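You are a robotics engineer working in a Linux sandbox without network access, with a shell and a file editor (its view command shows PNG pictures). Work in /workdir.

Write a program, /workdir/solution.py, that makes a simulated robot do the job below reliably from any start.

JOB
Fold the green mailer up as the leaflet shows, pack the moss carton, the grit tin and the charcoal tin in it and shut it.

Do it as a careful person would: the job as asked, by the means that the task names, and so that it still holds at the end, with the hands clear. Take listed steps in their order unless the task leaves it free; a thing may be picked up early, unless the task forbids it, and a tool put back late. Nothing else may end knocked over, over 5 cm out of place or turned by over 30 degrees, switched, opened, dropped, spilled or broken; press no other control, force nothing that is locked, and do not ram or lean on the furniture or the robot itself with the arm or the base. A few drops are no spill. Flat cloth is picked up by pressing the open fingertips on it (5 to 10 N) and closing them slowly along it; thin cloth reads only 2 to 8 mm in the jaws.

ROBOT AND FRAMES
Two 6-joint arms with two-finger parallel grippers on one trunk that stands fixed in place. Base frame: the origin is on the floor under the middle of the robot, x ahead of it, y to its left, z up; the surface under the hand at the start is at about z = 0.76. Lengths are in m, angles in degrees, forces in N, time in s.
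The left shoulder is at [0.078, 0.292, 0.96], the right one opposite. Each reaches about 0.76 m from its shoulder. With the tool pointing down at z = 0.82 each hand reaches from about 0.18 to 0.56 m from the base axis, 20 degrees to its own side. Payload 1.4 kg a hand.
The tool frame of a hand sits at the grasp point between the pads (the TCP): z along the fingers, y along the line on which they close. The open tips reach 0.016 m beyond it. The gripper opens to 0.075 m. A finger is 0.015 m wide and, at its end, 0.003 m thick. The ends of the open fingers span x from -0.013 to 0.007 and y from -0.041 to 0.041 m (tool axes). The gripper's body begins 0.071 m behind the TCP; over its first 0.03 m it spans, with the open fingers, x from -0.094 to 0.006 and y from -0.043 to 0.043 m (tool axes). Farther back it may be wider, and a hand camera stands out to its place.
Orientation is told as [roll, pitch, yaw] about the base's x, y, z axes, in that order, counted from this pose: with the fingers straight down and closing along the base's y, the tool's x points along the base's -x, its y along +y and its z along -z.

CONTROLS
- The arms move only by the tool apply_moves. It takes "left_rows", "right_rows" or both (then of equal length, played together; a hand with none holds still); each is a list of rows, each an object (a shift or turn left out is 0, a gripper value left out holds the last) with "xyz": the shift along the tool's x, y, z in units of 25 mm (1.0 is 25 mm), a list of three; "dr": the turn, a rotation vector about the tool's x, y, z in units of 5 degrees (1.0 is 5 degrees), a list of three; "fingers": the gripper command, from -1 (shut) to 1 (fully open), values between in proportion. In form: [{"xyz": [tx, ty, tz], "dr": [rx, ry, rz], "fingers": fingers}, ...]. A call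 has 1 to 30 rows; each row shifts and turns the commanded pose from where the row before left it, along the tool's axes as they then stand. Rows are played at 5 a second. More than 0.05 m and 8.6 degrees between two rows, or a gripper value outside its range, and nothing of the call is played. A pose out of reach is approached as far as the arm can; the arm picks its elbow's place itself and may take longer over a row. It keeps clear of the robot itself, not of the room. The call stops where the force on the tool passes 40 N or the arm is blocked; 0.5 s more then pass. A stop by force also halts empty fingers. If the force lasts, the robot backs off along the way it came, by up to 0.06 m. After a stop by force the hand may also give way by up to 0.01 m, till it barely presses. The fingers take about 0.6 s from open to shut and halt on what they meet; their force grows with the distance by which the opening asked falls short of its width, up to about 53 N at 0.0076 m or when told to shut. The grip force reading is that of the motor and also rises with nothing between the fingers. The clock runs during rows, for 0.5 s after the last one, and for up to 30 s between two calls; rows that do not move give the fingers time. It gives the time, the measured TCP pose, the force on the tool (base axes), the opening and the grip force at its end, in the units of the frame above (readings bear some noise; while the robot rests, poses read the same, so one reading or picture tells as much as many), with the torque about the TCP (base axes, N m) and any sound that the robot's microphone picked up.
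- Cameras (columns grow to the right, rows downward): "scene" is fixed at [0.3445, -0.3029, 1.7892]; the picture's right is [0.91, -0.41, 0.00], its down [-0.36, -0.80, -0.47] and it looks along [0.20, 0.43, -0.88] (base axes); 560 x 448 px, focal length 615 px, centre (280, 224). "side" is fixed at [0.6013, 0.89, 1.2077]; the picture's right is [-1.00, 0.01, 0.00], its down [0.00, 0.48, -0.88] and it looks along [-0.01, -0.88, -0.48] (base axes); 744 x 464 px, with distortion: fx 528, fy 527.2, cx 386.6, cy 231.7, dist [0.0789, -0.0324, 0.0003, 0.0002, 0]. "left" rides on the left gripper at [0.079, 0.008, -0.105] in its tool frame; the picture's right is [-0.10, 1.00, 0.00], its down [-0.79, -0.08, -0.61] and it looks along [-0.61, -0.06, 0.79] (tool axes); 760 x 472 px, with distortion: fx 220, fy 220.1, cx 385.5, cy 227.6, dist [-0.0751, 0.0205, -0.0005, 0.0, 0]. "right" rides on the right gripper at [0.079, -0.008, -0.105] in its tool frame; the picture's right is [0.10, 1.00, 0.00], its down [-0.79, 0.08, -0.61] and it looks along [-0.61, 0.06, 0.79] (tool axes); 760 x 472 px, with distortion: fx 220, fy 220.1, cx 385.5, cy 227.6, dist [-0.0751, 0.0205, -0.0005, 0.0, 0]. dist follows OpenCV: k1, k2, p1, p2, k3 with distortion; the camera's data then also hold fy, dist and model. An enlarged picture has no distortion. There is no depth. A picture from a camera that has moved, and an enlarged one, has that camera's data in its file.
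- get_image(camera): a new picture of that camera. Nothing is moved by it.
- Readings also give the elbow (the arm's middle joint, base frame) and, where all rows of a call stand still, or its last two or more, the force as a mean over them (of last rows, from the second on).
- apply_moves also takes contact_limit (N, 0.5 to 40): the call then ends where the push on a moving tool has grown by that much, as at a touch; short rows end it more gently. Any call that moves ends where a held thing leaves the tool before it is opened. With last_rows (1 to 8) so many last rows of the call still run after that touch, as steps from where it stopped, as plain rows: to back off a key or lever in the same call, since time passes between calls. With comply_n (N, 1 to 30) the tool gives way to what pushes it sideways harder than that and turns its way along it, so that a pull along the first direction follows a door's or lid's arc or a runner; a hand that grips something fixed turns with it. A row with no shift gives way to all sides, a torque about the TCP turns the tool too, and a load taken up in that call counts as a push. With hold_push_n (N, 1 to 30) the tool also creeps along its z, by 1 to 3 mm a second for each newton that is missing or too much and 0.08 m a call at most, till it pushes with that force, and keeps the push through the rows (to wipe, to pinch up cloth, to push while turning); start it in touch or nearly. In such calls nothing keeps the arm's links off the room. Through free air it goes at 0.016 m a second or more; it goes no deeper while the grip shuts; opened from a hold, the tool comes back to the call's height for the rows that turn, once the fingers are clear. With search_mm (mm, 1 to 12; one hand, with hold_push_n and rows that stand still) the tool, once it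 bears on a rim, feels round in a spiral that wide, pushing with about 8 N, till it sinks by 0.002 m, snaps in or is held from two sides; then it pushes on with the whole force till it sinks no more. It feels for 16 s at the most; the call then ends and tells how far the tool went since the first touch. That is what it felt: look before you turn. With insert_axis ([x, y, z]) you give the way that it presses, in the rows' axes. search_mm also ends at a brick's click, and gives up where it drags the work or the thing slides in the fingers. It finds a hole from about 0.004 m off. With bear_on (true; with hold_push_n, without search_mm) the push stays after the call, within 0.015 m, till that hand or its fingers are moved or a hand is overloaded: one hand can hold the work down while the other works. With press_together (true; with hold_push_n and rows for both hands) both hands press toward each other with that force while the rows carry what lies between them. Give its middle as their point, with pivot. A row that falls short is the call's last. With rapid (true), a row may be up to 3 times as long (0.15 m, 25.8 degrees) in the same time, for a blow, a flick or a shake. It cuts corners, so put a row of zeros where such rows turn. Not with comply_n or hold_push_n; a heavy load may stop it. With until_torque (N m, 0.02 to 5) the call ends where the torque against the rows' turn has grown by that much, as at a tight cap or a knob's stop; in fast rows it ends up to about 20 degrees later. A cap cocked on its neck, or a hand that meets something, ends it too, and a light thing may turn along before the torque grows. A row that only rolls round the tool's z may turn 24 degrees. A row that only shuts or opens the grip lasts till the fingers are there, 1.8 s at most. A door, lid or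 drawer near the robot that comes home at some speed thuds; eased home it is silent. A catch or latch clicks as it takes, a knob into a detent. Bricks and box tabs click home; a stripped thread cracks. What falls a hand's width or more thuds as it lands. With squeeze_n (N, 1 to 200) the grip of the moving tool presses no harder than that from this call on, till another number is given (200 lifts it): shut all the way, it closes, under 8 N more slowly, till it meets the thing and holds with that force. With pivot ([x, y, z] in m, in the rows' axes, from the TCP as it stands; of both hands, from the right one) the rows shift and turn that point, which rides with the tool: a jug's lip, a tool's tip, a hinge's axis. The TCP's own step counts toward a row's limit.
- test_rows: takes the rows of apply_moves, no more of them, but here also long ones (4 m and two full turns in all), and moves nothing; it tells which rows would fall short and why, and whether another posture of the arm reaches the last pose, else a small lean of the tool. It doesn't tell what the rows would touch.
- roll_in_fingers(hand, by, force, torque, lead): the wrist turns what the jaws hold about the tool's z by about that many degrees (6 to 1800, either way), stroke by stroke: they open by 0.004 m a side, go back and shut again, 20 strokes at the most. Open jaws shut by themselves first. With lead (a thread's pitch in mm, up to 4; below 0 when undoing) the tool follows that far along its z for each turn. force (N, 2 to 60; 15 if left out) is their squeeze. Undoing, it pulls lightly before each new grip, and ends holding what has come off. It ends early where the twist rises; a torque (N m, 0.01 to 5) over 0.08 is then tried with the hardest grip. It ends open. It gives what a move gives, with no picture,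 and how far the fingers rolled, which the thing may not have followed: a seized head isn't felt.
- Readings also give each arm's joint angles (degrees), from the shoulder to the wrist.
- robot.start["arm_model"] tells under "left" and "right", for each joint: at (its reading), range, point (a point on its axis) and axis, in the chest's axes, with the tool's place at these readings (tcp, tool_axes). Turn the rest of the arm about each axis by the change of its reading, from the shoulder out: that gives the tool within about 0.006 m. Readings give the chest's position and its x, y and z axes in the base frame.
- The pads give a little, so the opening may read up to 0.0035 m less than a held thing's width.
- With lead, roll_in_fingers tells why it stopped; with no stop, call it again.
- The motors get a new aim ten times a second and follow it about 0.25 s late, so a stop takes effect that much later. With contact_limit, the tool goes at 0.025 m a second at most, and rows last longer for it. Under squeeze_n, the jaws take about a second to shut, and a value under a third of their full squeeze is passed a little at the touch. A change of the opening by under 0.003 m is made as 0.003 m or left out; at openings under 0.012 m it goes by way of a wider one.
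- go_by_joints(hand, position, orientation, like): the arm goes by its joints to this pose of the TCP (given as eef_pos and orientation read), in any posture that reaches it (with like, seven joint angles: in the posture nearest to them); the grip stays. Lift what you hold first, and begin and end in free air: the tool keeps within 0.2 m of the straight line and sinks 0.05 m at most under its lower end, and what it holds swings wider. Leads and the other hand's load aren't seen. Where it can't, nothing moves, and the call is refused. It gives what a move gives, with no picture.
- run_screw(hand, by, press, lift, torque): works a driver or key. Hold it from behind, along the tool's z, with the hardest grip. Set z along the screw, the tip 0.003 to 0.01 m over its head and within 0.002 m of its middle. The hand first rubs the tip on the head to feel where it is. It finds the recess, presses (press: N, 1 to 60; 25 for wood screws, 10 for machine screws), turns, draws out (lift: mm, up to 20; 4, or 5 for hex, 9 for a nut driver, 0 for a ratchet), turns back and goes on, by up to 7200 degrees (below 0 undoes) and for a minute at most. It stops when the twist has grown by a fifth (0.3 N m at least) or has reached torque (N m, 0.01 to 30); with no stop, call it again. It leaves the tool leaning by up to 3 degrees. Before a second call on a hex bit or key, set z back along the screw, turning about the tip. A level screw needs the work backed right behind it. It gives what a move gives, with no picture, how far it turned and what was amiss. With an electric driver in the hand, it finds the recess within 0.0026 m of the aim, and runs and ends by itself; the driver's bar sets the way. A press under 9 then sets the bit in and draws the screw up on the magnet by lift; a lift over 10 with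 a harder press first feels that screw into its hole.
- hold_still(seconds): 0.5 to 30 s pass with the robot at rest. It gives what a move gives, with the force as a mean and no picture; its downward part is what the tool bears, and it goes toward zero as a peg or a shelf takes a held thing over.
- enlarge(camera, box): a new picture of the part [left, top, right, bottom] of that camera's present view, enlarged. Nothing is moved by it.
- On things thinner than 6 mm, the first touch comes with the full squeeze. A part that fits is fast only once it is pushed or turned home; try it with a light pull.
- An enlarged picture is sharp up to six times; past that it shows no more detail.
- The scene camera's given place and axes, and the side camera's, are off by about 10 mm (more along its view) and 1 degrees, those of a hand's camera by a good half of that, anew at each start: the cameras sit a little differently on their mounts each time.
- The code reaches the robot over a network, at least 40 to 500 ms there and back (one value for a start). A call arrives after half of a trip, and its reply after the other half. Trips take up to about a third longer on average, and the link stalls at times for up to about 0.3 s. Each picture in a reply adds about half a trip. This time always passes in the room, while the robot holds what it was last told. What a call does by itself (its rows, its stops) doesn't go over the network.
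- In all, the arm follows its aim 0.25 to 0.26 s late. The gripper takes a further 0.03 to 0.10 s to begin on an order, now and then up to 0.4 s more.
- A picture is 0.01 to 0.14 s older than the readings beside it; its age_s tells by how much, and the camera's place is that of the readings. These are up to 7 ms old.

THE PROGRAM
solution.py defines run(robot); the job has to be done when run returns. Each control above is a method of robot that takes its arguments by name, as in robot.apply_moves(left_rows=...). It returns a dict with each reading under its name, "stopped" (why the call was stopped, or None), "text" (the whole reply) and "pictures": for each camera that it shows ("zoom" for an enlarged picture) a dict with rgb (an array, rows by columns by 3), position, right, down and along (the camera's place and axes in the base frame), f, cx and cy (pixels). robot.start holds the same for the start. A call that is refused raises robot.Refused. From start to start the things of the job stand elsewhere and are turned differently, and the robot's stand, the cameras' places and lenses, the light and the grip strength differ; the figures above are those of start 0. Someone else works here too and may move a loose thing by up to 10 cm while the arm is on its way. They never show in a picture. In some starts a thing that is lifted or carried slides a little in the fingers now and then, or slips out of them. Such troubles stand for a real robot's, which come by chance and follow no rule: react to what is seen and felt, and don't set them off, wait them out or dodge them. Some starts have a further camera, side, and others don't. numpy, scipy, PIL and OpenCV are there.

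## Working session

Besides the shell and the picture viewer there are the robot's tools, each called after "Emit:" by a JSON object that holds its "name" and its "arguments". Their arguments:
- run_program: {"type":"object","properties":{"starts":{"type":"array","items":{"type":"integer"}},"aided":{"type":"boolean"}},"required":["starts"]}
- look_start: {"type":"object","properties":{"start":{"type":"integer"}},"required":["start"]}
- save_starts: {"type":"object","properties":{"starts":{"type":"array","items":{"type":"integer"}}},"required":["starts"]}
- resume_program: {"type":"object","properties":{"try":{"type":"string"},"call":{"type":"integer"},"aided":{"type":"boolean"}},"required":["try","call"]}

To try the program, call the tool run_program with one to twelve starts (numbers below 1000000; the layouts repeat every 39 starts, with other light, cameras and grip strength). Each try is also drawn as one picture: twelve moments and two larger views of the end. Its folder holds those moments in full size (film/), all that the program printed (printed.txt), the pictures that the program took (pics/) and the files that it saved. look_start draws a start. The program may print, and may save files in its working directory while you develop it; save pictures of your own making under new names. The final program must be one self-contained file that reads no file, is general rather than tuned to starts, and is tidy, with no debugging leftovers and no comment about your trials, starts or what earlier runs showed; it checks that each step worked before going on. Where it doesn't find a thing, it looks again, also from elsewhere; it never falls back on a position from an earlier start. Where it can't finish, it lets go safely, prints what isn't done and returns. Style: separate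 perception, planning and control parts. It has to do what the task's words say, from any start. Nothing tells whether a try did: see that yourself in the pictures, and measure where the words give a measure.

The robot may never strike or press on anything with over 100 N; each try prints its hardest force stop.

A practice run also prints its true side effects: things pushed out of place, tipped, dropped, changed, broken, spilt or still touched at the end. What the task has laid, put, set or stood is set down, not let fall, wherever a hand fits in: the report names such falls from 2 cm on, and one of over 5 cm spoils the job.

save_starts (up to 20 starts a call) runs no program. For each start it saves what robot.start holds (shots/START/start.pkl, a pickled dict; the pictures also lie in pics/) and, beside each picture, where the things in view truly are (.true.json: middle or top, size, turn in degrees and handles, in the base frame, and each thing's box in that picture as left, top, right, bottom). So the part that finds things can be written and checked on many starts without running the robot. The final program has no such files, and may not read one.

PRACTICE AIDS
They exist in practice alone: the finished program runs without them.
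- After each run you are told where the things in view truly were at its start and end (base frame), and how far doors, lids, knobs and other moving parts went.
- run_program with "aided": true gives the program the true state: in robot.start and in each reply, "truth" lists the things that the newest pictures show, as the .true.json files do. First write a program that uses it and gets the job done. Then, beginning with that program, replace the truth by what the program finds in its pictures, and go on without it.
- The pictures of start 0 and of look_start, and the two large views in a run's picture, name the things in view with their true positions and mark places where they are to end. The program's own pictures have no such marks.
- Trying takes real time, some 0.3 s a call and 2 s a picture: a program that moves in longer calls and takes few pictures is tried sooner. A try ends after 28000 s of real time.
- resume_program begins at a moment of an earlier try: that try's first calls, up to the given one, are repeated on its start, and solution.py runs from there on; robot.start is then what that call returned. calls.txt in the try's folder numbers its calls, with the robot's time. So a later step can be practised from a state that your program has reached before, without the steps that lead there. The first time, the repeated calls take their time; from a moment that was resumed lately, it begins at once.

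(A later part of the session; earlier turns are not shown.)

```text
truly, at the start (base frame, m): green mailer middle [0.36, 0.202, 0.721], turned -67.0 degrees; moss carton middle [0.395, -0.159, 0.736], turned -152.0 degrees; green mailer inside top [0.364, 0.203, 0.723], turned -67.0 degrees; grit tin middle [0.437, -0.23, 0.735], turned -144.0 degrees; charcoal tin middle [0.353, -0.089, 0.736], turned -145.0 degrees; goods tray middle [0.395, -0.159, 0.725], turned -149.0 degrees; green mailer front wall middle [0.279, 0.166, 0.721], turned to 0.0 degrees (shut 90.0, open 0.0); green mailer left front ear middle [0.234, 0.273, 0.721], turned to -0.0 degrees (shut 90.0, open 0.0); green mailer right front ear middle [0.325, 0.061, 0.721], turned to -0.0 degrees (shut 90.0, open 0.0); green mailer left outer wall middle [0.31, 0.317, 0.721], turned to -0.0 degrees (shut 90.0, open 0.0); green mailer right outer wall middle [0.41, 0.086, 0.721], turned to -0.0 degrees (shut 90.0, open 0.0); green mailer back wall middle [0.442, 0.237, 0.721], turned to -0.0 degrees (shut 90.0, open 0.0); green mailer left wall top middle [0.296, 0.35, 0.721], turned to 0.0 degrees (shut 90.0, open 0.0); green mailer right inner wall middle [0.438, 0.021, 0.721], turned to 0.0 degrees (shut 90.0, open 0.0); green mailer right wall top middle [0.424, 0.053, 0.721], turned to 0.0 degrees (shut 90.0, open 0.0); green mailer left back ear middle [0.395, 0.342, 0.721], turned to 0.0 degrees (shut 90.0, open 0.0)
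truly, at the end (base frame, m): green mailer middle [0.408, 0.105, 0.721], turned -106.0 degrees; moss carton middle [0.4, 0.051, 0.733], turned 168.0 degrees; green mailer inside top [0.412, 0.104, 0.723], turned -106.0 degrees; grit tin middle [0.408, 0.097, 0.732], turned 164.0 degrees; charcoal tin middle [0.43, 0.153, 0.733], turned -168.0 degrees; green mailer left wall top middle [0.432, 0.192, 0.787], turned to 90.4 degrees (shut 90.0, open 0.0); green mailer left front ear middle [0.402, 0.201, 0.753], turned to 89.5 degrees (shut 90.0, open 0.0); green mailer left outer wall middle [0.433, 0.195, 0.754], turned to 89.6 degrees (shut 90.0, open 0.0); green mailer left lid wing middle [0.431, 0.184, 0.76], turned to 90.4 degrees (shut 90.0, open 0.0); green mailer left inner wall middle [0.431, 0.189, 0.754], turned to 89.0 degrees (shut 90.0, open 0.0); green mailer left back ear middle [0.462, 0.184, 0.752], turned to 89.5 degrees (shut 90.0, open 0.0); green mailer front wall middle [0.353, 0.121, 0.754], turned to 89.3 degrees (shut 90.0, open 0.0); goods tray middle [0.395, -0.159, 0.725], turned -149.0 degrees; green mailer lid middle [0.408, 0.105, 0.784], turned to 91.4 degrees (shut 90.0, open 0.0); green mailer tuck flap middle [0.356, 0.12, 0.753], turned to 88.2 degrees (shut 90.0, open 0.0); plant guide card middle [0.224, -0.681, 0.829], turned -158.0 degrees
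truly, parts that move: green mailer front wall turns from 90 (shut) to 0 (open) degrees: 0 at the start, 0 to 147.5 on the way, 89.3 at the end; green mailer left front ear turns from 90 (shut) to 0 (open) degrees: -0 at the start, -26.3 to 158 on the way, 89.5 at the end; green mailer right front ear turns from 90 (shut) to 0 (open) degrees: -0 at the start, -26.3 to 150.1 on the way, 89.5 at the end; green mailer left outer wall turns from 90 (shut) to 0 (open) degrees: -0 at the start, -0.2 to 90 on the way, 89.6 at the end; green mailer right outer wall turns from 90 (shut) to 0 (open) degrees: -0 at the start, -0.1 to 90.4 on the way, 89.6 at the end; green mailer back wall turns from 90 (shut) to 0 (open) degrees: -0 at the start, -0.4 to 91.2 on the way, 91.1 at the end; green mailer left wall top turns from 90 (shut) to 0 (open) degrees: 0 at the start, -0.1 to 98 on the way, 90.4 at the end; green mailer right inner wall turns from 90 (shut) to 0 (open) degrees: 0 at the start, 0 to 108.8 on the way, 90.5 at the end
While trying to lock the right inner wall: no hand gets at the place.

start 34: the program ran to its end; ended at 921 s after 502 calls; force stops 0; side effects: none; picture: runs/068_start34/film.png
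truly, at the start (base frame, m): green mailer middle [0.423, 0.101, 0.721], turned -112.0 degrees; moss carton middle [0.435, -0.282, 0.736], turned 74.0 degrees; green mailer inside top [0.426, 0.099, 0.723], turned -112.0 degrees; grit tin middle [0.355, -0.264, 0.735], turned 82.0 degrees; charcoal tin middle [0.515, -0.301, 0.736], turned 81.0 degrees; green mailer right front ear middle [0.299, 0.026, 0.721], turned to -0.0 degrees (shut 90.0, open 0.0); green mailer right outer wall middle [0.377, -0.017, 0.721], turned to -0.0 degrees (shut 90.0, open 0.0); green mailer right wall top middle [0.363, -0.05, 0.721], turned to 0.0 degrees (shut 90.0, open 0.0); green mailer front wall middle [0.34, 0.133, 0.721], turned to 0.0 degrees (shut 90.0, open 0.0); green mailer right inner wall middle [0.35, -0.083, 0.721], turned to 0.0 degrees (shut 90.0, open 0.0); goods tray middle [0.435, -0.282, 0.725], turned 77.0 degrees; green mailer right back ear middle [0.462, -0.039, 0.721], turned to 0.0 degrees (shut 90.0, open 0.0); green mailer left front ear middle [0.383, 0.24, 0.721], turned to -0.0 degrees (shut 90.0, open 0.0); green mailer back wall middle [0.506, 0.068, 0.721], turned to -0.0 degrees (shut 90.0, open 0.0); green mailer left outer wall middle [0.469, 0.218, 0.721], turned to -0.0 degrees (shut 90.0, open 0.0); green mailer right lid wing middle [0.548, -0.063, 0.721], turned to 0.0 degrees (shut 90.0, open 0.0)
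truly, at the end (base frame, m): green mailer middle [0.419, -0.051, 0.721], turned -92.0 degrees; moss carton middle [0.423, -0.102, 0.733], turned 5.0 degrees; green mailer inside top [0.423, -0.051, 0.723], turned -92.0 degrees; grit tin middle [0.427, -0.046, 0.732], turned -1.0 degrees; charcoal tin middle [0.427, 0.002, 0.733], turned 111.0 degrees; green mailer right wall top middle [0.415, -0.141, 0.787], turned to 89.2 degrees (shut 90.0, open 0.0); goods tray middle [0.435, -0.282, 0.725], turned 77.0 degrees; green mailer right front ear middle [0.383, -0.139, 0.753], turned to 89.5 degrees (shut 90.0, open 0.0); green mailer right outer wall middle [0.415, -0.144, 0.754], turned to 89.6 degrees (shut 90.0, open 0.0); green mailer right lid wing middle [0.417, -0.133, 0.76], turned to 89.1 degrees (shut 90.0, open 0.0); green mailer right inner wall middle [0.415, -0.137, 0.755], turned to 90.2 degrees (shut 90.0, open 0.0); green mailer right back ear middle [0.446, -0.142, 0.752], turned to 89.5 degrees (shut 90.0, open 0.0); green mailer lid middle [0.419, -0.051, 0.784], turned to 91.3 degrees (shut 90.0, open 0.0); green mailer front wall middle [0.362, -0.048, 0.754], turned to 89.3 degrees (shut 90.0, open 0.0); green mailer tuck flap middle [0.365, -0.048, 0.753], turned to 88.3 degrees (shut 90.0, open 0.0); green mailer back wall middle [0.475, -0.053, 0.754], turned to 91.1 degrees (shut 90.0, open 0.0)
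truly, parts that move: green mailer right front ear turns from 90 (shut) to 0 (open) degrees: -0 at the start, -10.2 to 158.6 on the way, 89.5 at the end; green mailer right outer wall turns from 90 (shut) to 0 (open) degrees: -0 at the start, -0.1 to 90.5 on the way, 89.6 at the end; green mailer right wall top turns from 90 (shut) to 0 (open) degrees: 0 at the start, -0.1 to 94.2 on the way, 89.2 at the end; green mailer front wall turns from 90 (shut) to 0 (open) degrees: 0 at the start, 0 to 141.4 on the way, 89.3 at the end; green mailer right inner wall turns from 90 (shut) to 0 (open) degrees: 0 at the start, 0 to 107 on the way, 90.2 at the end; green mailer right back ear turns from 90 (shut) to 0 (open) degrees: 0 at the start, -0.8 to 157.8 on the way, 89.5 at the end; green mailer left front ear turns from 90 (shut) to 0 (open) degrees: -0 at the start, -10.2 to 153.9 on the way, 89.5 at the end; green mailer back wall turns from 90 (shut) to 0 (open) degrees: -0 at the start, -0.2 to 91.2 on the way, 91.1 at the end
While trying to pack the grit tin: stopped in row 5 (right hand): the held thing left the tool; the commanded pose is now the measured one.
While trying to pack the charcoal tin: the charcoal tin has been moved.
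While trying to pack the charcoal tin: a pose was out of reach.

start 35: the program ran to its end; ended at 820 s after 484 calls; force stops 0; side effects: none; picture: runs/068_start35/film.png
truly, at the start (base frame, m): green mailer middle [0.352, 0.19, 0.721], turned -119.0 degrees; moss carton middle [0.427, -0.235, 0.736], turned -71.0 degrees; green mailer inside top [0.356, 0.188, 0.723], turned -119.0 degrees; grit tin middle [0.503, -0.204, 0.735], turned -63.0 degrees; charcoal tin middle [0.351, -0.265, 0.736], turned -64.0 degrees; green mailer right outer wall middle [0.291, 0.08, 0.721], turned to -0.0 degrees (shut 90.0, open 0.0); green mailer right wall top middle [0.273, 0.048, 0.721], turned to 0.0 degrees (shut 90.0, open 0.0); goods tray middle [0.427, -0.235, 0.725], turned -68.0 degrees; green mailer right front ear middle [0.22, 0.132, 0.721], turned to -0.0 degrees (shut 90.0, open 0.0); green mailer right inner wall middle [0.256, 0.018, 0.721], turned to 0.0 degrees (shut 90.0, open 0.0); green mailer right back ear middle [0.372, 0.046, 0.721], turned to 0.0 degrees (shut 90.0, open 0.0); green mailer front wall middle [0.275, 0.233, 0.721], turned to 0.0 degrees (shut 90.0, open 0.0); green mailer right lid wing middle [0.454, 0.011, 0.721], turned to 0.0 degrees (shut 90.0, open 0.0); green mailer back wall middle [0.43, 0.146, 0.721], turned to -0.0 degrees (shut 90.0, open 0.0); green mailer lid middle [0.506, 0.103, 0.721], turned to -0.0 degrees (shut 90.0, open 0.0); green mailer left front ear middle [0.332, 0.333, 0.721], turned to -0.0 degrees (shut 90.0, open 0.0)
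truly, at the end (base frame, m): green mailer middle [0.41, 0.023, 0.721], turned -97.0 degrees; moss carton middle [0.409, -0.03, 0.733], turned -3.0 degrees; green mailer inside top [0.414, 0.023, 0.723], turned -97.0 degrees; grit tin middle [0.416, 0.017, 0.732], turned 171.0 degrees; charcoal tin middle [0.424, 0.075, 0.733], turned 49.0 degrees; goods tray middle [0.427, -0.235, 0.725], turned -68.0 degrees; green mailer left wall top middle [0.422, 0.113, 0.787], turned to 89.2 degrees (shut 90.0, open 0.0); green mailer left front ear middle [0.39, 0.117, 0.753], turned to 89.5 degrees (shut 90.0, open 0.0); green mailer right wall top middle [0.399, -0.066, 0.787], turned to 89.3 degrees (shut 90.0, open 0.0); green mailer left outer wall middle [0.422, 0.116, 0.754], turned to 89.6 degrees (shut 90.0, open 0.0); green mailer left lid wing middle [0.422, 0.105, 0.76], turned to 89.1 degrees (shut 90.0, open 0.0); green mailer left inner wall middle [0.421, 0.109, 0.755], turned to 90.1 degrees (shut 90.0, open 0.0); green mailer left back ear middle [0.452, 0.109, 0.752], turned to 89.5 degrees (shut 90.0, open 0.0); green mailer right front ear middle [0.368, -0.062, 0.753], turned to 89.5 degrees (shut 90.0, open 0.0); green mailer right outer wall middle [0.399, -0.069, 0.754], turned to 89.6 degrees (shut 90.0, open 0.0); green mailer right lid wing middle [0.401, -0.059, 0.76], turned to 89.1 degrees (shut 90.0, open 0.0)
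truly, parts that move: green mailer right outer wall turns from 90 (shut) to 0 (open) degrees: -0 at the start, -0.1 to 90.4 on the way, 89.6 at the end; green mailer right wall top turns from 90 (shut) to 0 (open) degrees: 0 at the start, -0.1 to 97.9 on the way, 89.3 at the end; green mailer right front ear turns from 90 (shut) to 0 (open) degrees: -0 at the start, -15.9 to 156.7 on the way, 89.5 at the end; green mailer right inner wall turns from 90 (shut) to 0 (open) degrees: 0 at the start, 0 to 108.4 on the way, 90.1 at the end; green mailer right back ear turns from 90 (shut) to 0 (open) degrees: 0 at the start, 0 to 155 on the way, 89.5 at the end; green mailer front wall turns from 90 (shut) to 0 (open) degrees: 0 at the start, 0 to 143.8 on the way, 89.2 at the end; green mailer right lid wing turns from 90 (shut) to 0 (open) degrees: 0 at the start, 0 to 157.7 on the way, 89.1 at the end; green mailer back wall turns from 90 (shut) to 0 (open) degrees: -0 at the start, -0.2 to 91.2 on the way, 91.2 at the end

start 36: the program ran to its end; ended at 1167 s after 524 calls; force stops 0; side effects: none; picture: runs/068_start36/film.png
truly, at the start (base frame, m): green mailer middle [0.387, 0.255, 0.721], turned -145.0 degrees; moss carton middle [0.376, -0.163, 0.736], turned 90.0 degrees; green mailer inside top [0.39, 0.252, 0.723], turned -145.0 degrees; grit tin middle [0.294, -0.168, 0.735], turned 98.0 degrees; charcoal tin middle [0.458, -0.159, 0.736], turned 97.0 degrees; green mailer right outer wall middle [0.285, 0.182, 0.721], turned to -0.0 degrees (shut 90.0, open 0.0); green mailer right back ear middle [0.345, 0.117, 0.721], turned to 0.0 degrees (shut 90.0, open 0.0); green mailer back wall middle [0.439, 0.182, 0.721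], turned to -0.0 degrees (shut 90.0, open 0.0); green mailer right wall top middle [0.256, 0.161, 0.721], turned to 0.0 degrees (shut 90.0, open 0.0); green mailer right front ear middle [0.243, 0.26, 0.721], turned to -0.0 degrees (shut 90.0, open 0.0); green mailer right inner wall middle [0.227, 0.141, 0.721], turned to 0.0 degrees (shut 90.0, open 0.0); green mailer front wall middle [0.336, 0.327, 0.721], turned to 0.0 degrees (shut 90.0, open 0.0); green mailer right lid wing middle [0.403, 0.05, 0.721], turned to 0.0 degrees (shut 90.0, open 0.0); green mailer lid middle [0.49, 0.111, 0.721], turned to -0.0 degrees (shut 90.0, open 0.0); plant guide card middle [0.224, -0.681, 0.829], turned -158.0 degrees; green mailer left back ear middle [0.532, 0.25, 0.721], turned to 0.0 degrees (shut 90.0, open 0.0)
truly, at the end (base frame, m): green mailer middle [0.414, 0.04, 0.721], turned -96.0 degrees; moss carton middle [0.414, -0.011, 0.733], turned 1.0 degrees; green mailer inside top [0.418, 0.039, 0.723], turned -96.0 degrees; grit tin middle [0.423, 0.04, 0.732], turned -4.0 degrees; charcoal tin middle [0.427, 0.091, 0.733], turned 58.0 degrees; green mailer left wall top middle [0.425, 0.129, 0.787], turned to 89.7 degrees (shut 90.0, open 0.0); goods tray middle [0.376, -0.163, 0.725], turned 93.0 degrees; green mailer left front ear middle [0.393, 0.133, 0.753], turned to 89.5 degrees (shut 90.0, open 0.0); green mailer left outer wall middle [0.425, 0.132, 0.754], turned to 89.6 degrees (shut 90.0, open 0.0); green mailer left lid wing middle [0.425, 0.121, 0.76], turned to 89.1 degrees (shut 90.0, open 0.0); green mailer left inner wall middle [0.424, 0.125, 0.755], turned to 89.7 degrees (shut 90.0, open 0.0); green mailer left back ear middle [0.455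, 0.126, 0.752], turned to 89.5 degrees (shut 90.0, open 0.0); plant guide card middle [0.224, -0.681, 0.829], turned -158.0 degrees; green mailer right wall top middle [0.404, -0.05, 0.787], turned to 88.9 degrees (shut 90.0, open 0.0); green mailer right front ear middle [0.373, -0.046, 0.753], turned to 89.5 degrees (shut 90.0, open 0.0); green mailer right outer wall middle [0.404, -0.053, 0.754], turned to 89.6 degrees (shut 90.0, open 0.0)
truly, parts that move: green mailer right outer wall turns from 90 (shut) to 0 (open) degrees: -0 at the start, -0.1 to 90.4 on the way, 89.6 at the end; green mailer right back ear turns from 90 (shut) to 0 (open) degrees: 0 at the start, -0.3 to 155.7 on the way, 89.5 at the end; green mailer back wall turns from 90 (shut) to 0 (open) degrees: -0 at the start, -0.2 to 91.2 on the way, 91.1 at the end; green mailer right wall top turns from 90 (shut) to 0 (open) degrees: 0 at the start, 0 to 97.6 on the way, 88.9 at the end; green mailer right front ear turns from 90 (shut) to 0 (open) degrees: -0 at the start, -13.5 to 158.4 on the way, 89.5 at the end; green mailer right inner wall turns from 90 (shut) to 0 (open) degrees: 0 at the start, 0 to 106.7 on the way, 90.5 at the end; green mailer front wall turns from 90 (shut) to 0 (open) degrees: 0 at the start, 0 to 142.9 on the way, 89.3 at the end; green mailer right lid wing turns from 90 (shut) to 0 (open) degrees: 0 at the start, 0 to 157.9 on the way, 90 at the end
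While trying to pack the grit tin: the fingers have missed the grit tin.
```

```bash
cd /workdir; for s in 26 28 29; do echo "-- $s"; cat runs/068_start$s/printed.txt | cut -c1-150; ls runs/068_start$s/pics/*.png | wc -l; done; tail -150 runs/068_start26/calls.txt | awk '{printf "%s:%s:%s ", $1,$2,substr($4,1,5)}'; echo; ls runs/068_start26/pics/*.png | tail -130 | xargs -n1 basename | tr '\n' ' '; cat mont.py
```

```text
-- 26
While trying to lock the right inner wall: no hand gets at the place.
While trying to pack the grit tin: no hand gets at the place.
While trying to shut the lid: the fingers are held back.
Giving up: could not shut the lid. Not done: shut the lid.
295
-- 28
While trying to raise the front wall: stopped in row 8 (left hand): the force on the tool passed its limit at 40 N (the readings are from after the st
While trying to lock the left inner wall: no hand gets at the place.
While trying to lock the left inner wall: no hand gets at the place.
While trying to lock the left inner wall: no hand gets at the place.
While trying to lock the left inner wall: no hand gets at the place.
While trying to pack the grit tin: no hand gets at the place.
While trying to pack the grit tin: no hand gets at the place.
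While trying to pack the grit tin: no hand gets at the place.
While trying to pack the grit tin: no hand gets at the place.
Giving up: could not set the mailer where both hands reach it. Not done: set the mailer where both hands reach it; find the goods; pack the grit tin; 
308
-- 29
While trying to pack the charcoal tin: a pose was out of reach.
Giving up: could not shut the lid. Not done: shut the lid.
242
501:884.9:apply 502:885.0:enlar 503:885.2:get_i 504:885.5:get_i 505:887.9:apply 506:889.8:apply 507:891.0:apply 508:894.1:apply 509:894.2:enlar 510:894.5:get_i 511:894.7:get_i 512:900.3:apply 513:902.6:apply 514:903.8:apply 515:905.1:apply 516:906.5:apply 517:908.0:apply 518:909.3:apply 519:910.5:apply 520:912.3:apply 521:915.0:hold_ 522:917.2:apply 523:917.4:enlar 524:917.6:get_i 525:917.8:get_i 526:923.2:apply 527:925.6:apply 528:927.3:apply 529:928.5:apply 530:933.3:apply 531:933.5:enlar 532:933.7:get_i 533:933.9:get_i 534:938.5:apply 535:938.7:enlar 536:938.9:get_i 537:939.1:get_i 538:943.4:apply 539:944.9:apply 540:946.8:apply 541:948.6:apply 542:950.1:apply 543:951.5:apply 544:953.0:apply 545:954.5:apply 546:956.9:apply 547:960.4:apply 548:964.5:apply 549:968.1:apply 550:968.3:enlar 551:968.5:get_i 552:968.8:get_i 553:974.3:apply 554:974.4:enlar 555:974.6:get_i 556:975.0:get_i 557:978.6:apply 558:980.0:apply 559:981.5:apply 560:982.5:apply 561:984.0:apply 562:984.2:enlar 563:984.4:get_i 564:984.6:get_i 565:991.1:apply 566:991.3:enlar 567:991.5:get_i 568:991.8:get_i 569:997.5:apply 570:997.6:enlar 571:997.8:get_i 572:998.1:get_i 573:1002.1:apply 574:1003.6:apply 575:1006.5:apply 576:1010.9:apply 577:1016.2:apply 578:1020.7:apply 579:1020.8:enlar 580:1021.0:get_i 581:1021.3:get_i 582:1027.5:apply 583:1027.6:enlar 584:1027.8:get_i 585:1028.1:get_i 586:1032.6:apply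 587:1034.1:apply 588:1036.9:apply 589:1041.6:apply 590:1047.2:apply 591:1051.7:apply 592:1051.9:enlar 593:1052.1:get_i 594:1052.3:get_i 595:1058.4:apply 596:1058.6:enlar 597:1058.8:get_i 598:1059.2:get_i 599:1063.6:apply 600:1065.1:apply 601:1068.1:apply 602:1072.6:apply 603:1078.0:apply 604:1082.5:apply 605:1082.7:enlar 606:1082.9:get_i 607:1083.2:get_i 608:1089.0:apply 609:1089.1:enlar 610:1089.3:get_i 611:1089.6:get_i 612:1093.5:apply 613:1094.9:apply 614:1098.0:apply 615:1102.7:apply 616:1108.3:apply 617:1112.8:apply 618:1113.0:enlar 619:1113.2:get_i 620:1113.4:get_i 621:1119.4:apply 622:1119.5:enlar 623:1119.8:get_i 624:1120.0:get_i 625:1123.7:apply 626:1125.2:apply 627:1127.0:apply 628:1128.3:apply 629:1130.9:apply 630:1135.3:apply 631:1140.3:apply 632:1145.0:apply 633:1145.2:enlar 634:1145.4:get_i 635:1145.6:get_i 636:1151.2:apply 637:1151.4:enlar 638:1151.6:get_i 639:1151.8:get_i 640:1155.6:apply 641:1157.0:apply 642:1158.9:apply 643:1160.2:apply 644:1162.8:apply 645:1167.3:apply 646:1172.5:apply 647:1177.0:apply 648:1177.2:enlar 649:1177.4:get_i 650:1177.6:get_i 
395_zoom.png 396_left.png 397_right.png 401_zoom.png 402_left.png 403_right.png 416_zoom.png 417_left.png 418_right.png 419_scene.png 420_right.png 422_right.png 427_zoom.png 428_left.png 429_right.png 435_zoom.png 436_left.png 437_right.png 438_scene.png 439_right.png 441_right.png 446_zoom.png 447_left.png 448_right.png 454_zoom.png 455_left.png 456_right.png 457_scene.png 458_right.png 461_zoom.png 462_left.png 463_right.png 465_zoom.png 466_left.png 467_right.png 475_zoom.png 476_left.png 477_right.png 479_zoom.png 480_left.png 481_right.png 482_scene.png 483_right.png 485_right.png 490_zoom.png 491_left.png 492_right.png 498_zoom.png 499_left.png 500_right.png 501_scene.png 502_right.png 504_zoom.png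 505_left.png 506_right.png 511_zoom.png 512_left.png 513_right.png 521_zoom.png 522_left.png 523_right.png 536_zoom.png 537_left.png 538_right.png 544_zoom.png 545_left.png 546_right.png 548_zoom.png 549_left.png 550_right.png 556_zoom.png 557_left.png 558_right.png 570_zoom.png 571_left.png 572_right.png 578_zoom.png 579_left.png 580_right.png 582_zoom.png 583_left.png 584_right.png 598_zoom.png 599_left.png 600_right.png 602_zoom.png 603_left.png 604_right.png 610_zoom.png 611_left.png 612_right.png 614_zoom.png 615_left.png 616_right.png 619_zoom.png 620_left.png 621_right.png 628_zoom.png 629_left.png 630_right.png 632_zoom.png 633_left.png 634_right.png 642_zoom.png 643_left.png 644_right.png 646_zoom.png 647_left.png 648_right.png 655_zoom.png 656_left.png 657_right.png 659_zoom.png 660_left.png 661_right.png 669_zoom.png 670_left.png 671_right.png 673_zoom.png 674_left.png 675_right.png 684_zoom.png 685_left.png 686_right.png 688_zoom.png 689_left.png 690_right.png 700_zoom.png 701_left.png 702_right.png import sys,cv2,numpy as np,os
# usage: mont.py out cols width files...
def mont(out,cols,w,files,crop=None):
    ims=[]
    for f in files:
        im=cv2.imread(f)
        if crop: im=im[crop[1]:crop[3],crop[0]:crop[2]]
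        im=cv2.resize(im,(w,int(w*im.shape[0]/im.shape[1])),interpolation=cv2.INTER_AREA if w<im.shape[1] else cv2.INTER_CUBIC)
        cv2.putText(im,os.path.basename(f)[:-4],(4,16),0,0.55,(0,255,255),2); ims.append(im)
    h=max(i.shape[0] for i in ims)
    ims=[np.pad(i,((0,h-i.shape[0]),(0,0),(0,0))) for i in ims]
    while len(ims)%cols: ims.append(np.zeros_like(ims[0]))
    cv2.imwrite(out,np.vstack([np.hstack(ims[i:i+cols]) for i in range(0,len(ims),cols)]))
if __name__=='__main__': mont(sys.argv[1],int(sys.argv[2]),int(sys.argv[3]),sys.argv[4:])
```

View /workdir/runs/068_start26/film.png

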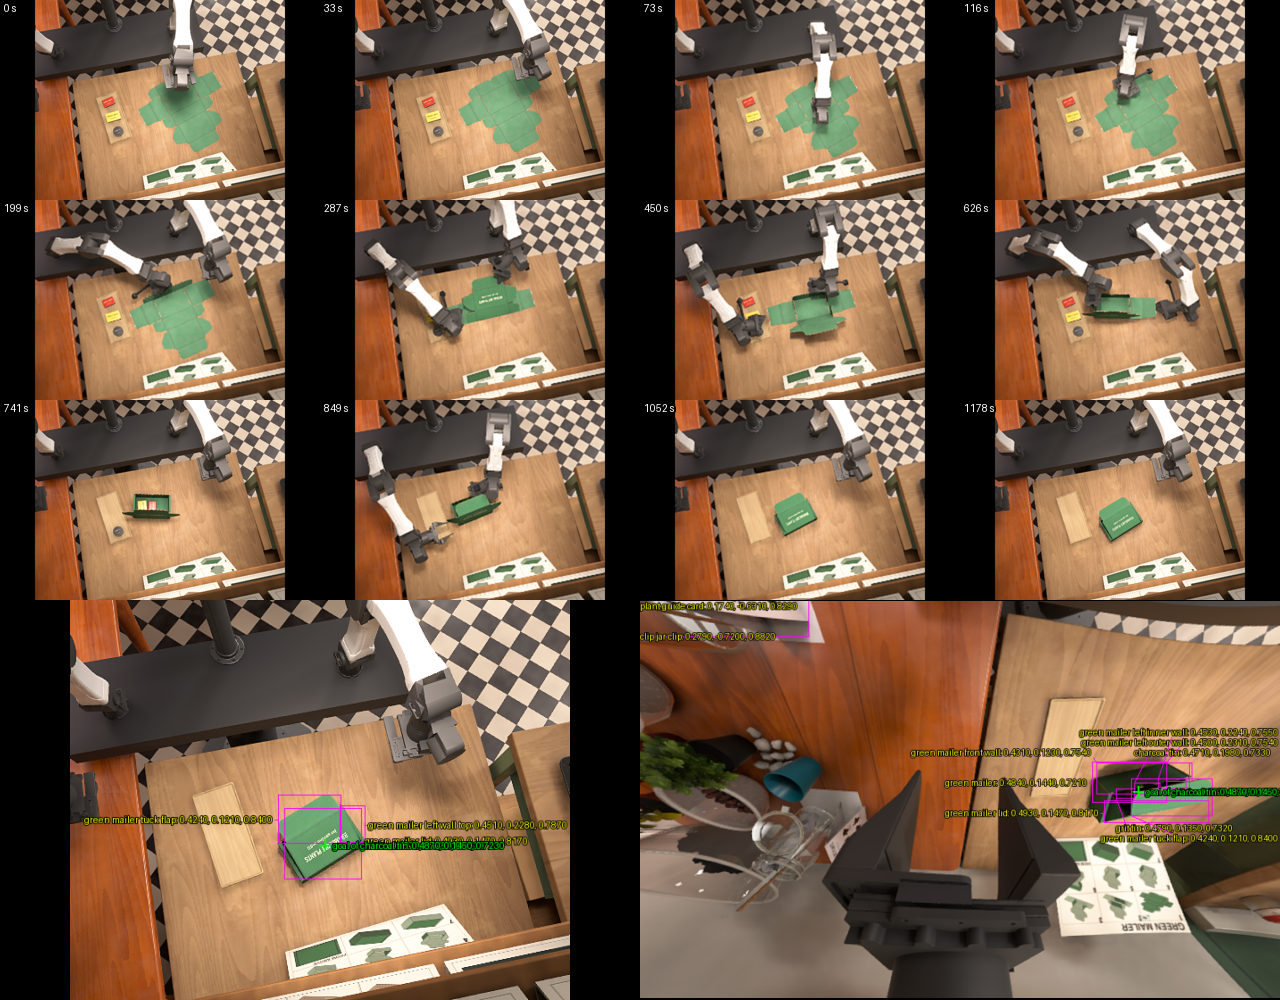

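View /workdir/runs/068_start28/film.png

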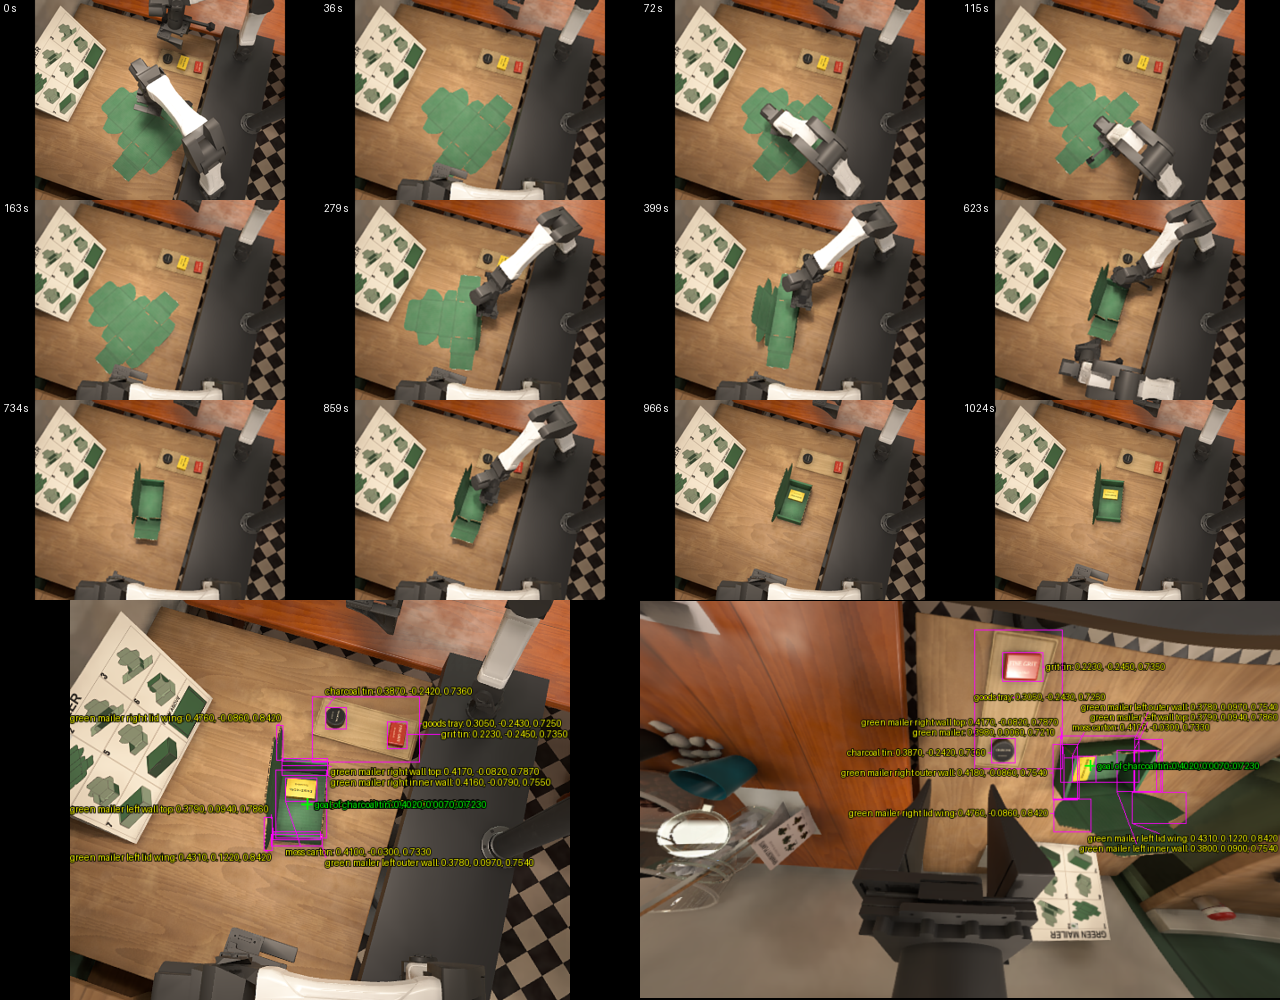

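```bash
cd /workdir; P=runs/068_start26/pics; python3 mont.py /tmp/m1.png 4 400 $P/498_zoom.png $P/504_zoom.png $P/511_zoom.png $P/521_zoom.png $P/536_zoom.png $P/556_zoom.png $P/570_zoom.png $P/578_zoom.png $P/582_zoom.png $P/582_zoom.png $P/583_left.png $P/584_right.png $P/598_zoom.png $P/599_left.png $P/600_right.png $P/610_zoom.png; for s in 29 30 34; do echo "-- $s"; python3 - $s <<'P'
import sys
L=[l.split() for l in open(f'/workdir/runs/068_start{sys.argv[1]}/calls.txt')]
L=[l for l in L if l and l[0].isdigit()]
lo={'29':290,'30':330,'34':300}[sys.argv[1]]
print(' '.join((f'[{l[0]}@{float(l[1]):.0f}]' if int(l[0])%10==0 else '')+({'apply_moves':'m%.1f'%(float(l[1])-float(p[1])),'enlarge':'Z','get_image':'i','hold_still':'H','go_by_joints':'J'}[l[3]]) for p,l in zip(L,L[1:]) if lo<=int(l[0])<=lo+125))
P
done
```

```text
-- 29
[290@519]Z i i m2.5 m1.3 m1.9 m3.4 m5.2 m1.8 m2.1 [300@541]m3.7 m2.4 m1.6 m1.2 m3.9 Z i i i i [310@557]m5.3 i m2.5 m3.6 m1.6 m6.2 Z i i m2.8 [320@576]m1.8 m1.6 m2.8 m4.0 Z i i i i m4.3 [330@590]i m2.5 m3.6 m1.7 m11.6 Z i i m2.9 m2.4 [340@616]m1.4 m2.8 m4.4 Z i i i i m4.0 i [350@631]m2.5 m3.6 m1.8 m4.6 Z i i m2.6 m2.6 m1.4 [360@650]m1.4 m1.4 Z i i m5.6 J Z i i [370@660]i i m5.3 Z i i m2.2 m1.9 m1.2 m2.8 [380@674]Z i i m4.8 m1.9 m1.8 m5.0 m1.8 m1.6 m1.6 [390@693]Z i i m8.3 m1.4 m2.2 m1.4 m1.4 m1.3 m1.2 [400@712]m1.2 m1.2 m1.3 H m2.4 Z i i m5.0 m2.3 [410@728]m1.6 m1.2 m4.5 Z i i
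-- 30
[330@669]m6.1 m1.6 m2.0 m1.6 m3.3 m4.4 Z i i m4.1 [340@691]m3.6 m6.7 Z i i m2.7 m1.5 m2.0 m3.8 m5.5 [350@716]m1.6 m2.2 m3.9 m2.7 m1.8 m1.4 m4.1 Z i i [360@734]i i m4.5 i m2.8 m3.8 m1.8 m3.9 Z i [370@753]i m3.3 m2.0 m1.8 m3.1 m4.3 Z i i i [380@770]i m4.4 i m2.8 m3.8 m1.8 m3.8 Z i i [390@791]m3.2 m2.8 m1.6 m3.0 m4.6 Z i i i i [400@810]m4.4 i m2.8 m3.8 m1.8 m4.7 Z i i m2.9 [410@831]m2.9 m1.4 m1.6 m1.7 Z i i m5.9 J Z [420@845]i i i i m5.5 Z i i m2.7 m2.1 [430@860]m1.4 m3.0 Z i i m5.1 m2.0 m2.1 m5.2 m2.0 [440@883]m2.1 m1.8 Z i i m5.9 m2.4 m1.5 m1.7 m1.4 [450@900]m1.6 m1.5 m1.4 m1.5 H m2.6
-- 34
[300@581]m1.3 m2.0 m5.2 m1.5 m2.1 m4.2 m2.5 m1.8 m1.3 m3.4 [310@605]Z i i i i m4.1 i m2.7 m3.7 m1.7 [320@624]m4.4 Z i i m3.2 m1.9 m1.7 m3.0 m3.6 Z [330@638]i i i i m4.3 i m2.6 m3.8 m3.0 m1.5 [340@657]m1.4 Z i i J m3.9 J Z i i [350@666]i i m4.3 i m2.9 m3.7 m1.8 m4.6 Z i [360@685]i m3.0 m2.7 m1.6 m2.9 m3.9 Z i i i [370@701]i m4.1 i m1.7 m1.3 Z i i m3.9 Z [380@713]i i i i m3.9 i m2.7 m3.7 m1.7 m5.5 [390@733]Z i i m2.7 m2.5 m1.6 m1.5 m1.5 Z i [400@744]i m5.2 J Z i i i i m5.1 Z [410@758]i i m2.4 m1.9 m1.4 m3.1 Z i i m5.2 [420@776]m1.9 m1.9 m5.1 m2.0 m1.7 m1.8
```

View /tmp/m1.png

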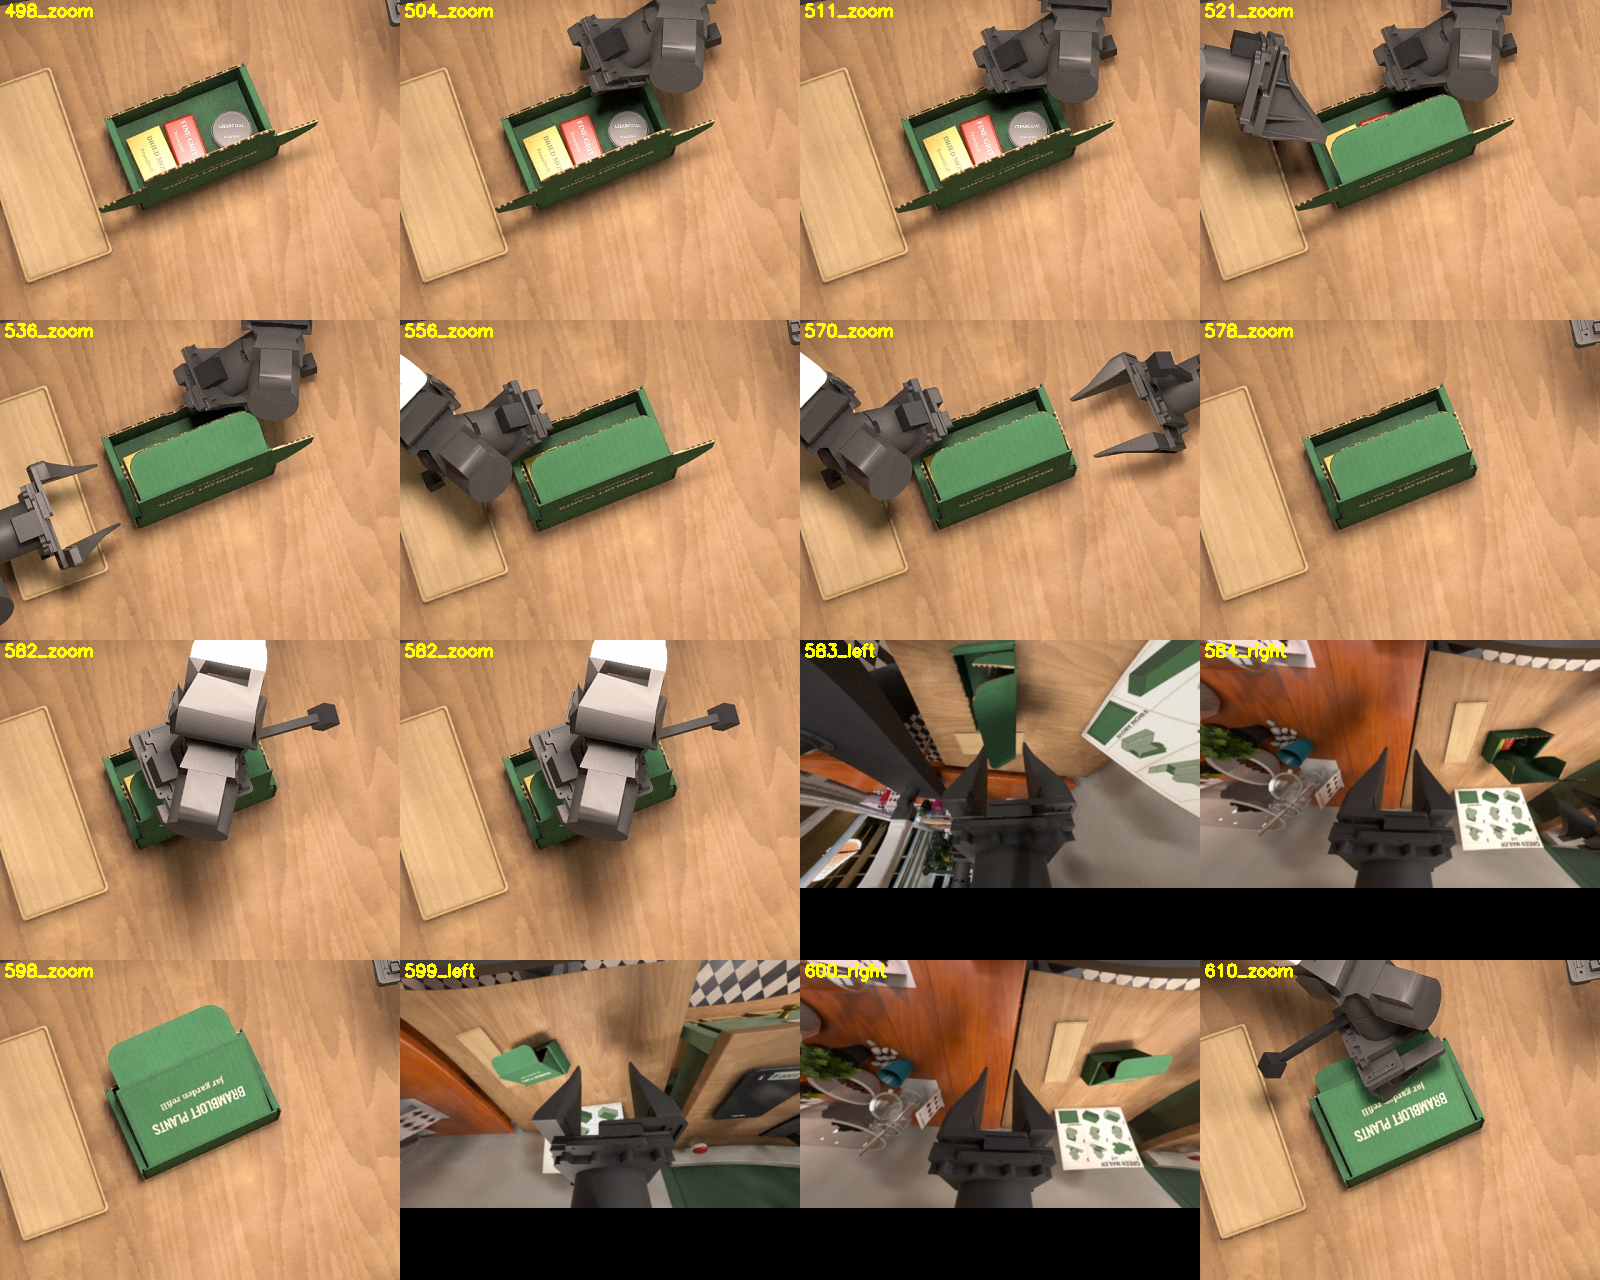

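Emit:
{"name": "save_starts", "arguments": {"starts": [26,28,29,30,33,34,37,38]}}

```text
shots/26: start.pkl, pics/000_scene.true.json, pics/000_right.true.json, pics/000_left.true.json, pics/000_side.true.json
shots/28: start.pkl, pics/000_scene.true.json, pics/000_right.true.json, pics/000_left.true.json, pics/000_side.true.json
shots/29: start.pkl, pics/000_scene.true.json, pics/000_right.true.json, pics/000_left.true.json, pics/000_side.true.json
shots/30: start.pkl, pics/000_scene.true.json, pics/000_right.true.json, pics/000_left.true.json, pics/000_side.true.json
shots/33: start.pkl, pics/000_scene.true.json, pics/000_right.true.json, pics/000_left.true.json, pics/000_side.true.json
shots/34: start.pkl, pics/000_scene.true.json, pics/000_right.true.json, pics/000_left.true.json, pics/000_side.true.json
shots/37: start.pkl, pics/000_scene.true.json, pics/000_right.true.json, pics/000_left.true.json, pics/000_side.true.json
shots/38: start.pkl, pics/000_scene.true.json, pics/000_right.true.json, pics/000_left.true.json, pics/000_side.true.json
```

```bash
cd /workdir; cat fake.py
```

```text
# offline kinematic stand-in: python3 fake.py STARTS [-v] [-e] [-mSEED]
import sys,pickle,time,traceback,glob
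exec(''.join(open(f).read() for f in sorted(glob.glob('src/*.py'))))
from scipy.spatial.transform import Rotation as Rot
np.set_printoptions(suppress=True,linewidth=200,precision=1)
L=pickle.load(open('layouts.pkl','rb')); V='-v' in sys.argv; SEED=[int(a[2:]) for a in sys.argv if a.startswith('-m')]
def angles_of(R,m):
    R=m.pose[:3,:3].T@R@Arm.DOWN; a=Rot.from_matrix(R).as_euler('YXZ',degrees=True); return np.round([-a[0],a[1],a[2]]).astype(int).tolist()
class FakeHands(Hands):
    t=0; thing=.0025
    def put(s,h,T,op):
        e=Rot.from_matrix(T[:3,:3]@Arm.DOWN).as_euler('xyz',degrees=True); s.reading=dict(s.reading); s.reading.update({h+'_orientation':e,h+'_eef_pos':T[:3,3],h+'_opening':max(op,s.thing)})
    def view(s,*a): return None
    def anchor(s,*a): pass
    def grip(s,h,o,rest=4,**k):
        t=s.thing; s.thing=.066 if k.get('squeeze_n')==12 else t; Hands.grip(s,h,o,rest,**k); s.thing=t
    def play(s,steps,rest=2,**o):
        s.t+=.2*(max(map(len,steps.values()))+rest)+.8
        for h,a in steps.items():
            for q,op in a:
                T=s.arms[h].forward(q); d=difference(s.aim[h],T); assert norm(d[:3])<.05 and norm(d[3:])<8.6,d
                s.aim[h]=T; s.opening[h]=op
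            s.put(h,T,op)
    def follow(s,*st,**k):
        t=s.thing
        if any(x.ways[-1].mailer is not None and x.ways[-1].mailer.angles[x.hand+' inner']==90 and x.hand+' inner' in x.ways[-1].touch for x in st): s.thing=.0087
        Hands.follow(s,*st,**k)
        if any(x.ways[-1].point is PALM for x in st): s.clicks+=2
        for x in st: a=s.arms[x.hand]; q=a.joints_at(x.poses[-1]); s.put(x.hand,a.forward(q-a.SAG*sum(a.torques(q,-x.ways[-1].push))),x.ways[-1].opening)
        s.thing=t
def locate_good(v,n,p,*a): j.hands.thing=GOODS[n][1]; return p,1
class FakeJob(Job):
    def look(s,*a,**k):
        if not s.hands.laden: s.hands.thing=.0025
    def find_goods(s): pass
    def survey(s):
        for h in SIDE: s.park(h)
        s.mailer=Mailer(s.lay['blank']); s.planner.room=Room(s.lay['front'],s.lay['left']); s.room.tray=s.lay['tray']; s.hands.cameras['scene']=1
        s.room.goods={n:frame(turn(Z,y),[*c[:2],.726]) for n,(c,y) in s.lay['goods'].items()}
        g=np.random.default_rng([*SEED,st])
        while SEED:
            m=s.mailer.moved(frame(place=[*unit(g.normal(0,1,2))*g.uniform(.04,.1),0])@s.mailer.pose@frame(turn(Z,g.normal(0,10)))); o=EDGES.placed(m,Z)[0]
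            if s.room.clearance(m)>0 and m.pose[0,3]>s.room.front+.06 and o[:,0].max()<s.room.front+.55 and o[:,1].max()<s.room.left+.02: s.mailer=m; break
    def go(s,hand,pose,*a,**k):
        Job.go(s,hand,pose,*a,**k)
    def approach(s,st):
        if V: print('    ',st.hand[0],np.round(carry(inverse(s.mailer.pose),st.ways[1].place)*1000),angles_of(st.rotation,s.mailer),'m %.1f'%(st.margin*1000))
        s.worst=min(s.worst,st.margin); Job.approach(s,st)
        if '-f' in sys.argv: s.note+=' %s%.0f'%(st.hand[0],max(norm(w.push) for w in st.ways))
    def pick_up(s,n,st): s.worst=min(s.worst,st.margin); return Job.pick_up(s,n,st)
    def put_down(s,n,st,k): s.worst=min(s.worst,st.margin); s.note+='' if k else '*'; return Job.put_down(s,n,st,k)
    def attempt(s,step):
        if any(a.startswith('-u') and step.goal.startswith(a[2:]) for a in sys.argv): raise Trouble('')
        s.worst=.099; t=time.time(); s.note=''; act=step.action
        def action():
            try: act()
            except Trouble as e:
                s.note+='!'+traceback.extract_tb(sys.exc_info()[2])[-2].name+':'+traceback.extract_tb(sys.exc_info()[2])[-1].name
                if '-e' in sys.argv:
                    for a in CALLS[-2:]: P('  !',step.goal,a[0],explain(s.planner,*a))
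                raise
        if V: P(step.goal)
        r=Job.attempt(s,step._replace(action=action)); t=time.time()-t
        if s.note or s.worst<-.003 or t>6: out.append('%s%s%s%s'%(''.join(w[0] for w in step.goal.split() if w!='the')[:4],s.note,'' if s.worst>-.003 else '%.0f'%(s.worst*1000),'/%.0fs'%t if t>6 else ''))
        return r
def explain(p,hand,ways,choices,other=None):
    arm=p.arms[hand]; R=choices[0]; T={}
    for i,w in enumerate(ways):
        P=w.poses(R); q=arm.joints_at(P); T[i,'reach']=np.minimum(arm.leeway(arm.motor_aim(P,w.push,w.point)),arm.leeway(q))/1000-.005
        q=np.nan_to_num(q); c,r=arm.balls(q,w.opening); need=r+p.keep
        for n,b in zip(['table','beam','bench','rtab','leaf','tray'],[p.room.table]+p.room.around+p.room.on_tray):
            T[i,n]=(b.gaps(c)-need)[:,FINGERS if 'table' in w.touch and n in('table','tray') else 0:].min(1)
        for n,f in w.mailer.frames.items():
            l=(c-f[:3,3])@f[:3,:3]; g=np.hypot(np.maximum(PANELS[n].outside(l),0),l[...,2])-CARD/2-need
            if n not in w.touch: T[i,n+'/f']=g[:,:FINGERS].min(1)
            T[i,n]=g[:,FINGERS:].min(1)
        if other is not None: T[i,'arm']=sphere_gaps(c,r,*other)-p.APART
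    K=list(T); M=np.array([T[k] for k in K]); b=M.min(0).argmax()
    return 'best %s: '%angles_of(R[b],ways[0].mailer)+' '.join('%d:%s=%.0f'%(*K[i],M[i,b]*1000) for i in np.argsort(M[:,b])[:5])
_st=Planner.strokes; CALLS=[]
def strokes(p,*a):
    CALLS.append(a); return _st(p,*a)
Planner.strokes=strokes
P=print
if not V: print=lambda *a,**k:None
class R:
    def hold_still(s,seconds): j.hands.t+=seconds; return j.hands.reading
for st in map(int,sys.argv[1].split(',')):
    r=R(); r.start=pickle.load(open(f'shots/{st}/start.pkl','rb')); j=FakeJob(r); j.hands.__class__=FakeHands; j.lay=L[st]; out=[]
    try: j.work(); j.release()
    except Trouble as e: out.append('FAILED %s'%e)
    P(st,np.round(j.mailer.pose[:2,3]*1000),'%.0fs'%j.hands.t,' '.join(out),flush=True)
```

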